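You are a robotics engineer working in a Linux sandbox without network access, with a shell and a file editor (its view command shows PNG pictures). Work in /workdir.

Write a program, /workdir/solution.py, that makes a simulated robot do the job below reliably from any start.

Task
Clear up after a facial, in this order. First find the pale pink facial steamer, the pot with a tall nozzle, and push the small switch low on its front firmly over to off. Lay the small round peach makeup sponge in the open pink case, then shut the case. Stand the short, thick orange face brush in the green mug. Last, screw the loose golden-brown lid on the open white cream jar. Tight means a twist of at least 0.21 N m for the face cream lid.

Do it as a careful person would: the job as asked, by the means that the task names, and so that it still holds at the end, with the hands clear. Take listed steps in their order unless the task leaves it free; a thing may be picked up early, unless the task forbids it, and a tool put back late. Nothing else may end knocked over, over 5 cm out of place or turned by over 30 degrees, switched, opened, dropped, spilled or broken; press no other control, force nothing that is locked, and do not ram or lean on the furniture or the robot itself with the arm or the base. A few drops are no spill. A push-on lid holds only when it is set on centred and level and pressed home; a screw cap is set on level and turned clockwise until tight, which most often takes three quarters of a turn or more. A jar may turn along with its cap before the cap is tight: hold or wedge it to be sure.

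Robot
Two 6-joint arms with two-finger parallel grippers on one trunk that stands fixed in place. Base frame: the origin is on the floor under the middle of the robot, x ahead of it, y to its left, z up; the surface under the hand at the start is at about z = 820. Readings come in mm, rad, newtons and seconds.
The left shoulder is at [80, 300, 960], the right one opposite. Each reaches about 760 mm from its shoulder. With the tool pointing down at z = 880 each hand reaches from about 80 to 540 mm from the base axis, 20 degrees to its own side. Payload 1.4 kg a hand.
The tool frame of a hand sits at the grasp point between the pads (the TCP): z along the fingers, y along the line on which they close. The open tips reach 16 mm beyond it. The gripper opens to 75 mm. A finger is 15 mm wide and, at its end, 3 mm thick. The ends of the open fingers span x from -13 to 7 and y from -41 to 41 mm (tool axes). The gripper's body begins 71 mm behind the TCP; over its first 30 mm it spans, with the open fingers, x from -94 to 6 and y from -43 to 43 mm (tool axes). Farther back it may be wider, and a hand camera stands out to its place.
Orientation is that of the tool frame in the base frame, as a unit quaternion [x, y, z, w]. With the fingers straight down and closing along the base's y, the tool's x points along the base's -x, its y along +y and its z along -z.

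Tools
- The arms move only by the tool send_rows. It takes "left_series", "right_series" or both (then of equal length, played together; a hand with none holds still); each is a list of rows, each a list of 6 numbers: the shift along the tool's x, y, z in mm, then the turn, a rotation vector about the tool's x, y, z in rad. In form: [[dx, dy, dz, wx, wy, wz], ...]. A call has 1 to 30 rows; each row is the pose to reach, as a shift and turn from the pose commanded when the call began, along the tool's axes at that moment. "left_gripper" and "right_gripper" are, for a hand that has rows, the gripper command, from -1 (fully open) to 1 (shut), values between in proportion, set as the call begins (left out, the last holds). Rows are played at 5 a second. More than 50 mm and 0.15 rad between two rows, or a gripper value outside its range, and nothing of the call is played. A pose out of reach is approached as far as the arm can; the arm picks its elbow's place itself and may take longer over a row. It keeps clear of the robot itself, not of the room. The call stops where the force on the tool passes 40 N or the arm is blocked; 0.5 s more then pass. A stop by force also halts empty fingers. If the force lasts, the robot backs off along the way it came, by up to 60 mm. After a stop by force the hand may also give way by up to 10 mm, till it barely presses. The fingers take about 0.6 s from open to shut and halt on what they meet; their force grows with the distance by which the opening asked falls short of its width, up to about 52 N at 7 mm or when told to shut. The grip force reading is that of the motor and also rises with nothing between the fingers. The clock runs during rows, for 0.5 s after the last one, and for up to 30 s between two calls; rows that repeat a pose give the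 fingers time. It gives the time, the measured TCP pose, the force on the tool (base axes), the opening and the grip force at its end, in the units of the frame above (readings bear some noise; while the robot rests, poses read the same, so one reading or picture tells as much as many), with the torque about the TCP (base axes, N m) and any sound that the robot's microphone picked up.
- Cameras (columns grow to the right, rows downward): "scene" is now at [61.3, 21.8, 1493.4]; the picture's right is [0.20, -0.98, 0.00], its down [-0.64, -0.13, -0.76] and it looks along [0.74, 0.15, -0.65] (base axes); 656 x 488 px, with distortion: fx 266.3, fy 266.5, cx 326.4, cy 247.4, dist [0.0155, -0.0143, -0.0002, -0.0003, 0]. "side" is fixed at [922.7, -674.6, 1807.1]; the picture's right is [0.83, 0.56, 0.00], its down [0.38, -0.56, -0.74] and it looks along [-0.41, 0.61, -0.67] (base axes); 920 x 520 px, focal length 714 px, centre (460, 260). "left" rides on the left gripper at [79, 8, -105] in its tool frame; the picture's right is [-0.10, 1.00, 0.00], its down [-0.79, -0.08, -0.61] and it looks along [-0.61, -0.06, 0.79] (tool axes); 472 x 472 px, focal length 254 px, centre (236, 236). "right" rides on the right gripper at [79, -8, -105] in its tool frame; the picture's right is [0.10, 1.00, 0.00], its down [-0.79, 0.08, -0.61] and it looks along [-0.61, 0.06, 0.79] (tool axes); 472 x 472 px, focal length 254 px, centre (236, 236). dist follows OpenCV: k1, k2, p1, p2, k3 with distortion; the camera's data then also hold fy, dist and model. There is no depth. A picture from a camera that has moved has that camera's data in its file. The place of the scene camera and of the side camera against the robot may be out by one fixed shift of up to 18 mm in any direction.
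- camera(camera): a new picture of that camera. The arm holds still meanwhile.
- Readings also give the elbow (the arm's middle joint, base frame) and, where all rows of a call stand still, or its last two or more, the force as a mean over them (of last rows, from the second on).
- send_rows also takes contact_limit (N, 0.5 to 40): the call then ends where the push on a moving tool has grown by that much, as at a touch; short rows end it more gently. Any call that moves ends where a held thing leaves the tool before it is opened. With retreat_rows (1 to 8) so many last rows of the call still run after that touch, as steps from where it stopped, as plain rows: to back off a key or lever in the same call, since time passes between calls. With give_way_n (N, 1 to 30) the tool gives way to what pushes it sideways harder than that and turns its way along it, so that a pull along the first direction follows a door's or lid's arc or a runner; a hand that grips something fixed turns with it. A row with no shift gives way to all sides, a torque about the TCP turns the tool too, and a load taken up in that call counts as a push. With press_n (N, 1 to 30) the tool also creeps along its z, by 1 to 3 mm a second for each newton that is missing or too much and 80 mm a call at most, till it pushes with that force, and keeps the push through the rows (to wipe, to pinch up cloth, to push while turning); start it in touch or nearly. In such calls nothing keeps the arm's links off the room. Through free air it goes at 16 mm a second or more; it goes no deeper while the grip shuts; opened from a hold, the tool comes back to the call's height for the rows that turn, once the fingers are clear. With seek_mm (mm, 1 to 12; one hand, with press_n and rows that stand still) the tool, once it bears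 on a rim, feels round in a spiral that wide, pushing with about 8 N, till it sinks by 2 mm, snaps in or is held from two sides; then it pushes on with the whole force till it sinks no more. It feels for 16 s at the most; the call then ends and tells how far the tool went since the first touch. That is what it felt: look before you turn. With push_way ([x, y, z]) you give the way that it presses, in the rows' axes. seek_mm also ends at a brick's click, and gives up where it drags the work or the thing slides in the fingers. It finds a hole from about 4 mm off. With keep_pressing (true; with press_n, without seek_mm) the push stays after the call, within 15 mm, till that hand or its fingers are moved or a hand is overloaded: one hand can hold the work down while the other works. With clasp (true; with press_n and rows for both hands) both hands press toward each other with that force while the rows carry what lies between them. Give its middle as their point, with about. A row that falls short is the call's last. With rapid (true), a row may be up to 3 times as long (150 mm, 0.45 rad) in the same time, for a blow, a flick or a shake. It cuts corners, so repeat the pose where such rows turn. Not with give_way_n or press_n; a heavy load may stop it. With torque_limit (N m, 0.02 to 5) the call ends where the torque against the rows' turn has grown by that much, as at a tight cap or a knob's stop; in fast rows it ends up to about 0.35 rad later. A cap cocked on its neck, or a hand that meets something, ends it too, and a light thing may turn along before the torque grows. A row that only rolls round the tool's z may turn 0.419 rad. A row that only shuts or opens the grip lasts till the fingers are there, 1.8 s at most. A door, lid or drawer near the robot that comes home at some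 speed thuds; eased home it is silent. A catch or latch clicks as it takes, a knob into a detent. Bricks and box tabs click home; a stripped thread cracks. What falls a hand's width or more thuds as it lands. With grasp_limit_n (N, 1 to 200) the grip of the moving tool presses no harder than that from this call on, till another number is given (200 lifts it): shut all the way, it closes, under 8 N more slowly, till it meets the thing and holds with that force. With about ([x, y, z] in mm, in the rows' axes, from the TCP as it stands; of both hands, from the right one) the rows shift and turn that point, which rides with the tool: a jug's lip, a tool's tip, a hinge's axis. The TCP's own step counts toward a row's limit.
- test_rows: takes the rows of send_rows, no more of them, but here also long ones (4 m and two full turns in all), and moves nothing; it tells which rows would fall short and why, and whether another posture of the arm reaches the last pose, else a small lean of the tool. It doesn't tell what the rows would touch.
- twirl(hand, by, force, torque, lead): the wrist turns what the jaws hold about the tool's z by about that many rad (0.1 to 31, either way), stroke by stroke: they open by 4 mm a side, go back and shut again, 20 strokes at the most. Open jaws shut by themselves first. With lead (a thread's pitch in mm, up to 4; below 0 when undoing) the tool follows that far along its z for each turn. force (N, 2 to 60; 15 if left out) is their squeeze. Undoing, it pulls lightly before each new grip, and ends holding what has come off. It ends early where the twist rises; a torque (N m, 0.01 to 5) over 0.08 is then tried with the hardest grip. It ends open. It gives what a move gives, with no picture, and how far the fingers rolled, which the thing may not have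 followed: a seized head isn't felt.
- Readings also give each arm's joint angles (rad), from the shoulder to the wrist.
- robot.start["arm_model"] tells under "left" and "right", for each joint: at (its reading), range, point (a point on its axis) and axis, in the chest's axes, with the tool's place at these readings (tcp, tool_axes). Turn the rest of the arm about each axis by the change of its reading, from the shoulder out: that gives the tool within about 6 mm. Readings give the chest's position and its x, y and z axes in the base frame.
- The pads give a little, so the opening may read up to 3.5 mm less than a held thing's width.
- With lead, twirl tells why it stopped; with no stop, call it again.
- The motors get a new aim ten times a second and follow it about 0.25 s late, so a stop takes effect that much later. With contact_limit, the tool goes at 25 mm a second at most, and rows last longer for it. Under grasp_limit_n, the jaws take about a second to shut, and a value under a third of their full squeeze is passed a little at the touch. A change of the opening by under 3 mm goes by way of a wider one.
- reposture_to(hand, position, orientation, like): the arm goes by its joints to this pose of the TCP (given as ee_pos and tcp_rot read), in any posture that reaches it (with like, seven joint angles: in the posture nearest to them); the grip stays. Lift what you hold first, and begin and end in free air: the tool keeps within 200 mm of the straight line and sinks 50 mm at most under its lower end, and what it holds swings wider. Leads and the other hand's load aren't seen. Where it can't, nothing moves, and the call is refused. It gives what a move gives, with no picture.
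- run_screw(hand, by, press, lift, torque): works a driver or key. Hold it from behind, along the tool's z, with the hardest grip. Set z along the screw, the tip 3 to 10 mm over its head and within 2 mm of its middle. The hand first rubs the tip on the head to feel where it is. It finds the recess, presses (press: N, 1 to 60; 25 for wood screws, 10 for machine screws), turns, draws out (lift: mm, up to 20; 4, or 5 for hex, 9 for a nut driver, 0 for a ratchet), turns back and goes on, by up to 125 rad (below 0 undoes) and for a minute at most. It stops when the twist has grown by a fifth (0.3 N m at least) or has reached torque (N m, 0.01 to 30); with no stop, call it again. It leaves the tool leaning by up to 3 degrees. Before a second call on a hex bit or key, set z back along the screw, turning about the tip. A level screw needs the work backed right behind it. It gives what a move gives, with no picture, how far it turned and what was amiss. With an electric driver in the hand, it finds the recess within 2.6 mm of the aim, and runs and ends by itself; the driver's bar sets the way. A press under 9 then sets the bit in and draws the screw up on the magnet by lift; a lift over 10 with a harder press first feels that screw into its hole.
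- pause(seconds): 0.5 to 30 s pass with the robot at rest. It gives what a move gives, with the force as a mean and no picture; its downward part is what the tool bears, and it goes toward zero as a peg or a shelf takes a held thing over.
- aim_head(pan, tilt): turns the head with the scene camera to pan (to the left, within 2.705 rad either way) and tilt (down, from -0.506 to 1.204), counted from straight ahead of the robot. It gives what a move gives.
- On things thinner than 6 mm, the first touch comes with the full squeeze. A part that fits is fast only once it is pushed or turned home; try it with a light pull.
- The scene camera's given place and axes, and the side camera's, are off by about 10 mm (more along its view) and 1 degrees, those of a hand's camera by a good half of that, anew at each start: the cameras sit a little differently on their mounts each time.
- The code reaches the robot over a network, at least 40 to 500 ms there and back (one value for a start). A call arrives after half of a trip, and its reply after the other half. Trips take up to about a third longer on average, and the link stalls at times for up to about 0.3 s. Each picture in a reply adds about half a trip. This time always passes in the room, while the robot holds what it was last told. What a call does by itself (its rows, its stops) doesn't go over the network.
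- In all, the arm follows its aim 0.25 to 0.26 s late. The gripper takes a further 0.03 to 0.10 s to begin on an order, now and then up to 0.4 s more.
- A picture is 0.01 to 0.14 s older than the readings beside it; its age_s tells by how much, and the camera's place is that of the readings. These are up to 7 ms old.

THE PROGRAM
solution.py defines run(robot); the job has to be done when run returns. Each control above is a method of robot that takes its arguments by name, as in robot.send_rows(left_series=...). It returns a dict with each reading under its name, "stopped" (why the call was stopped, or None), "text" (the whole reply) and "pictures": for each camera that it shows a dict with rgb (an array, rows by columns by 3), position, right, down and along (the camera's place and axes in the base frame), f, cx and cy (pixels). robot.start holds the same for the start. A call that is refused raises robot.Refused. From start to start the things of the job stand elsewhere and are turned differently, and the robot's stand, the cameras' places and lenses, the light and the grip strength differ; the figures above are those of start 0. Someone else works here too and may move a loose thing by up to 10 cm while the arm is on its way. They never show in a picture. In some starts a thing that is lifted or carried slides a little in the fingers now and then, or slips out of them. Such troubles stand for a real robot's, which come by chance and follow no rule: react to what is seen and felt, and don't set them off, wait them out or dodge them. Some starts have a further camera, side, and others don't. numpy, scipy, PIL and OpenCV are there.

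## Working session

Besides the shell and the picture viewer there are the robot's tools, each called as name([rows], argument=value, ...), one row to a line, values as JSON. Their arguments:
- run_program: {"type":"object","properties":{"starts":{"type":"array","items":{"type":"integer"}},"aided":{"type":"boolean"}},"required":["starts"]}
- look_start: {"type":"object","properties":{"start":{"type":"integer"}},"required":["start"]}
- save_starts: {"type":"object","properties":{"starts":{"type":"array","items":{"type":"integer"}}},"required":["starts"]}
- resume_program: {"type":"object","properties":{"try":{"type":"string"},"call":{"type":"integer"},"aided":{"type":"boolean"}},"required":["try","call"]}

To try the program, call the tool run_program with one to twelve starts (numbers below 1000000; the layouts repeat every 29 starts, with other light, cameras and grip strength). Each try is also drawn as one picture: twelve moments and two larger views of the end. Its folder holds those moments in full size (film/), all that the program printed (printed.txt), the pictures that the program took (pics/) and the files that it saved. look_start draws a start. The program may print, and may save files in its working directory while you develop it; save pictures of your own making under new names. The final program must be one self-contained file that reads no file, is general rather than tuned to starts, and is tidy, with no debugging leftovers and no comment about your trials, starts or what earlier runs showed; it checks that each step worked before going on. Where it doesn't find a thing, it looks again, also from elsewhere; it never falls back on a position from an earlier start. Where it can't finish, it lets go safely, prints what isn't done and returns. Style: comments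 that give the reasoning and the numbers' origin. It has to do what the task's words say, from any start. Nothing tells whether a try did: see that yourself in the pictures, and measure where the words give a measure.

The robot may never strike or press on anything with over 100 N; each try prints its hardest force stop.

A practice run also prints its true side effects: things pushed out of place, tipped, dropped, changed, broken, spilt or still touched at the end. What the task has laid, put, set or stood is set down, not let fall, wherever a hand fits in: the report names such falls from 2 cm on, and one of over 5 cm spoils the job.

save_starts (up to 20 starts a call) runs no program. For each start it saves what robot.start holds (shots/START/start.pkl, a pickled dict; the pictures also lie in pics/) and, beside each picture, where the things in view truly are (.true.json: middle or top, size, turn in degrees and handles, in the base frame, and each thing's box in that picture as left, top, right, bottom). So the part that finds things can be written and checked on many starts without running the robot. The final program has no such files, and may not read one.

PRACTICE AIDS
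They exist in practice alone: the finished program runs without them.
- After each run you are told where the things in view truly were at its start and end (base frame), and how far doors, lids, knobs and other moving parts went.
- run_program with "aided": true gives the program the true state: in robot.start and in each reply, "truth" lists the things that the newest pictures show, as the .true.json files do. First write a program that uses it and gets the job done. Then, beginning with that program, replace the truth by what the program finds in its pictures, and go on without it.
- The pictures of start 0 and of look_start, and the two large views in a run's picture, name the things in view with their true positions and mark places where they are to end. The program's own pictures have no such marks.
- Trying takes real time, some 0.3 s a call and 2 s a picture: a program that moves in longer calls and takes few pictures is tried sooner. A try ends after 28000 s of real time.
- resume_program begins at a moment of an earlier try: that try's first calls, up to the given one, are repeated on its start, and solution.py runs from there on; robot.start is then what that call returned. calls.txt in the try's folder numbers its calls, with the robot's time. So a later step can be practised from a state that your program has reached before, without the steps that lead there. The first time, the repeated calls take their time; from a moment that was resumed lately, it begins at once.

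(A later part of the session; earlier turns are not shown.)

View /workdir/v/ends.png

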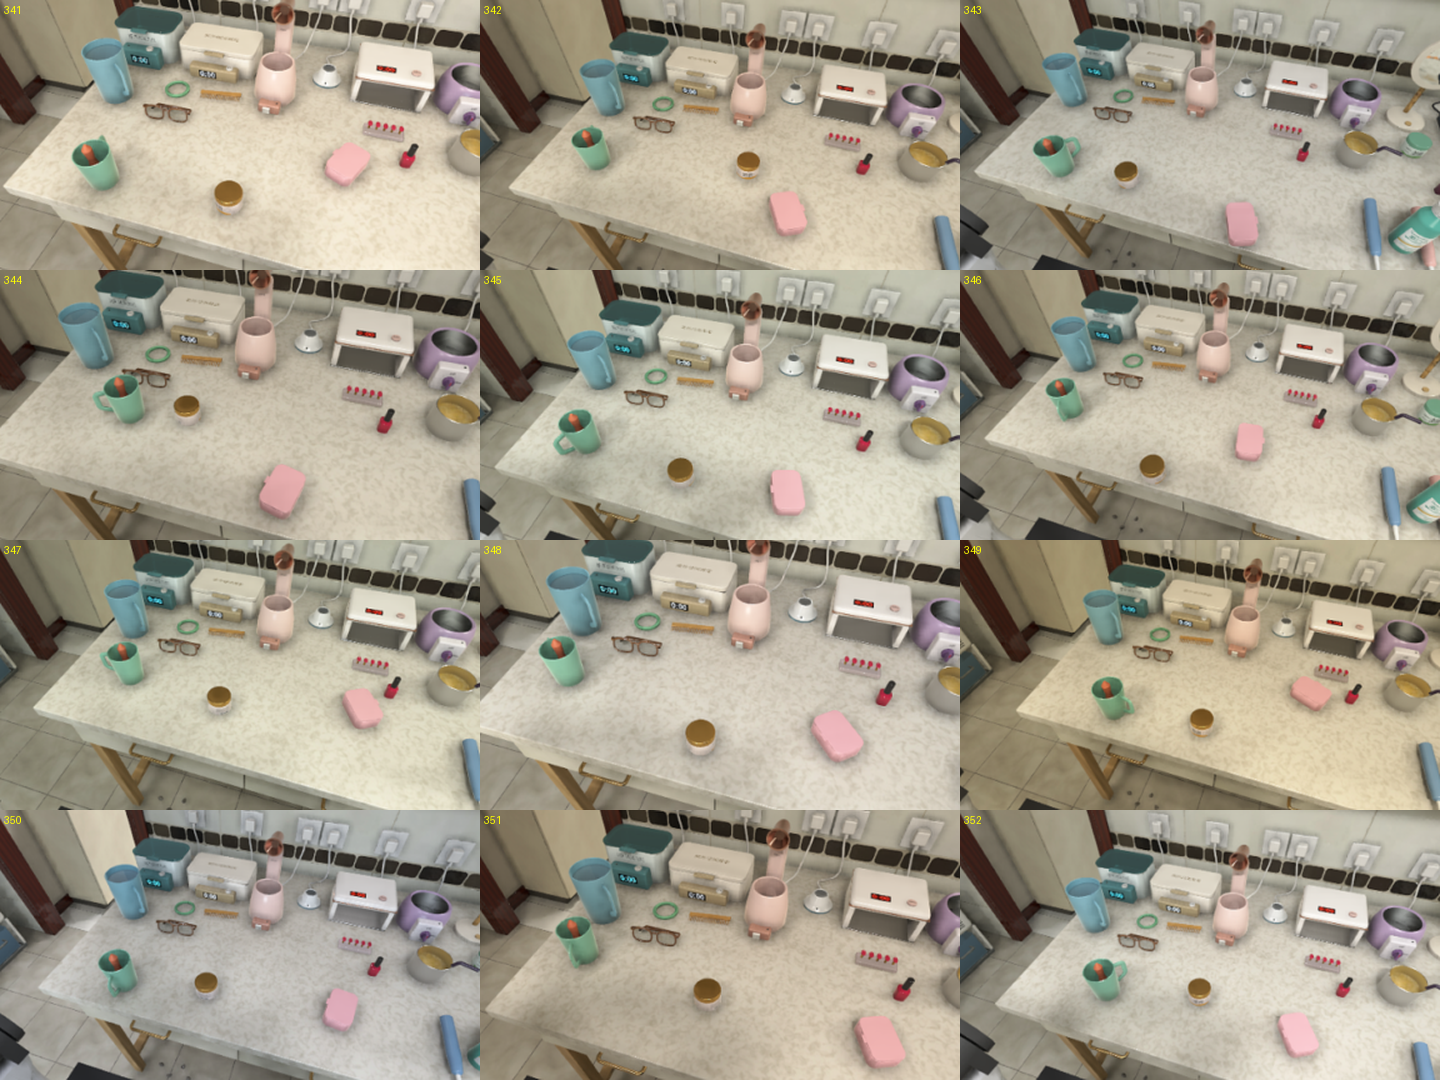

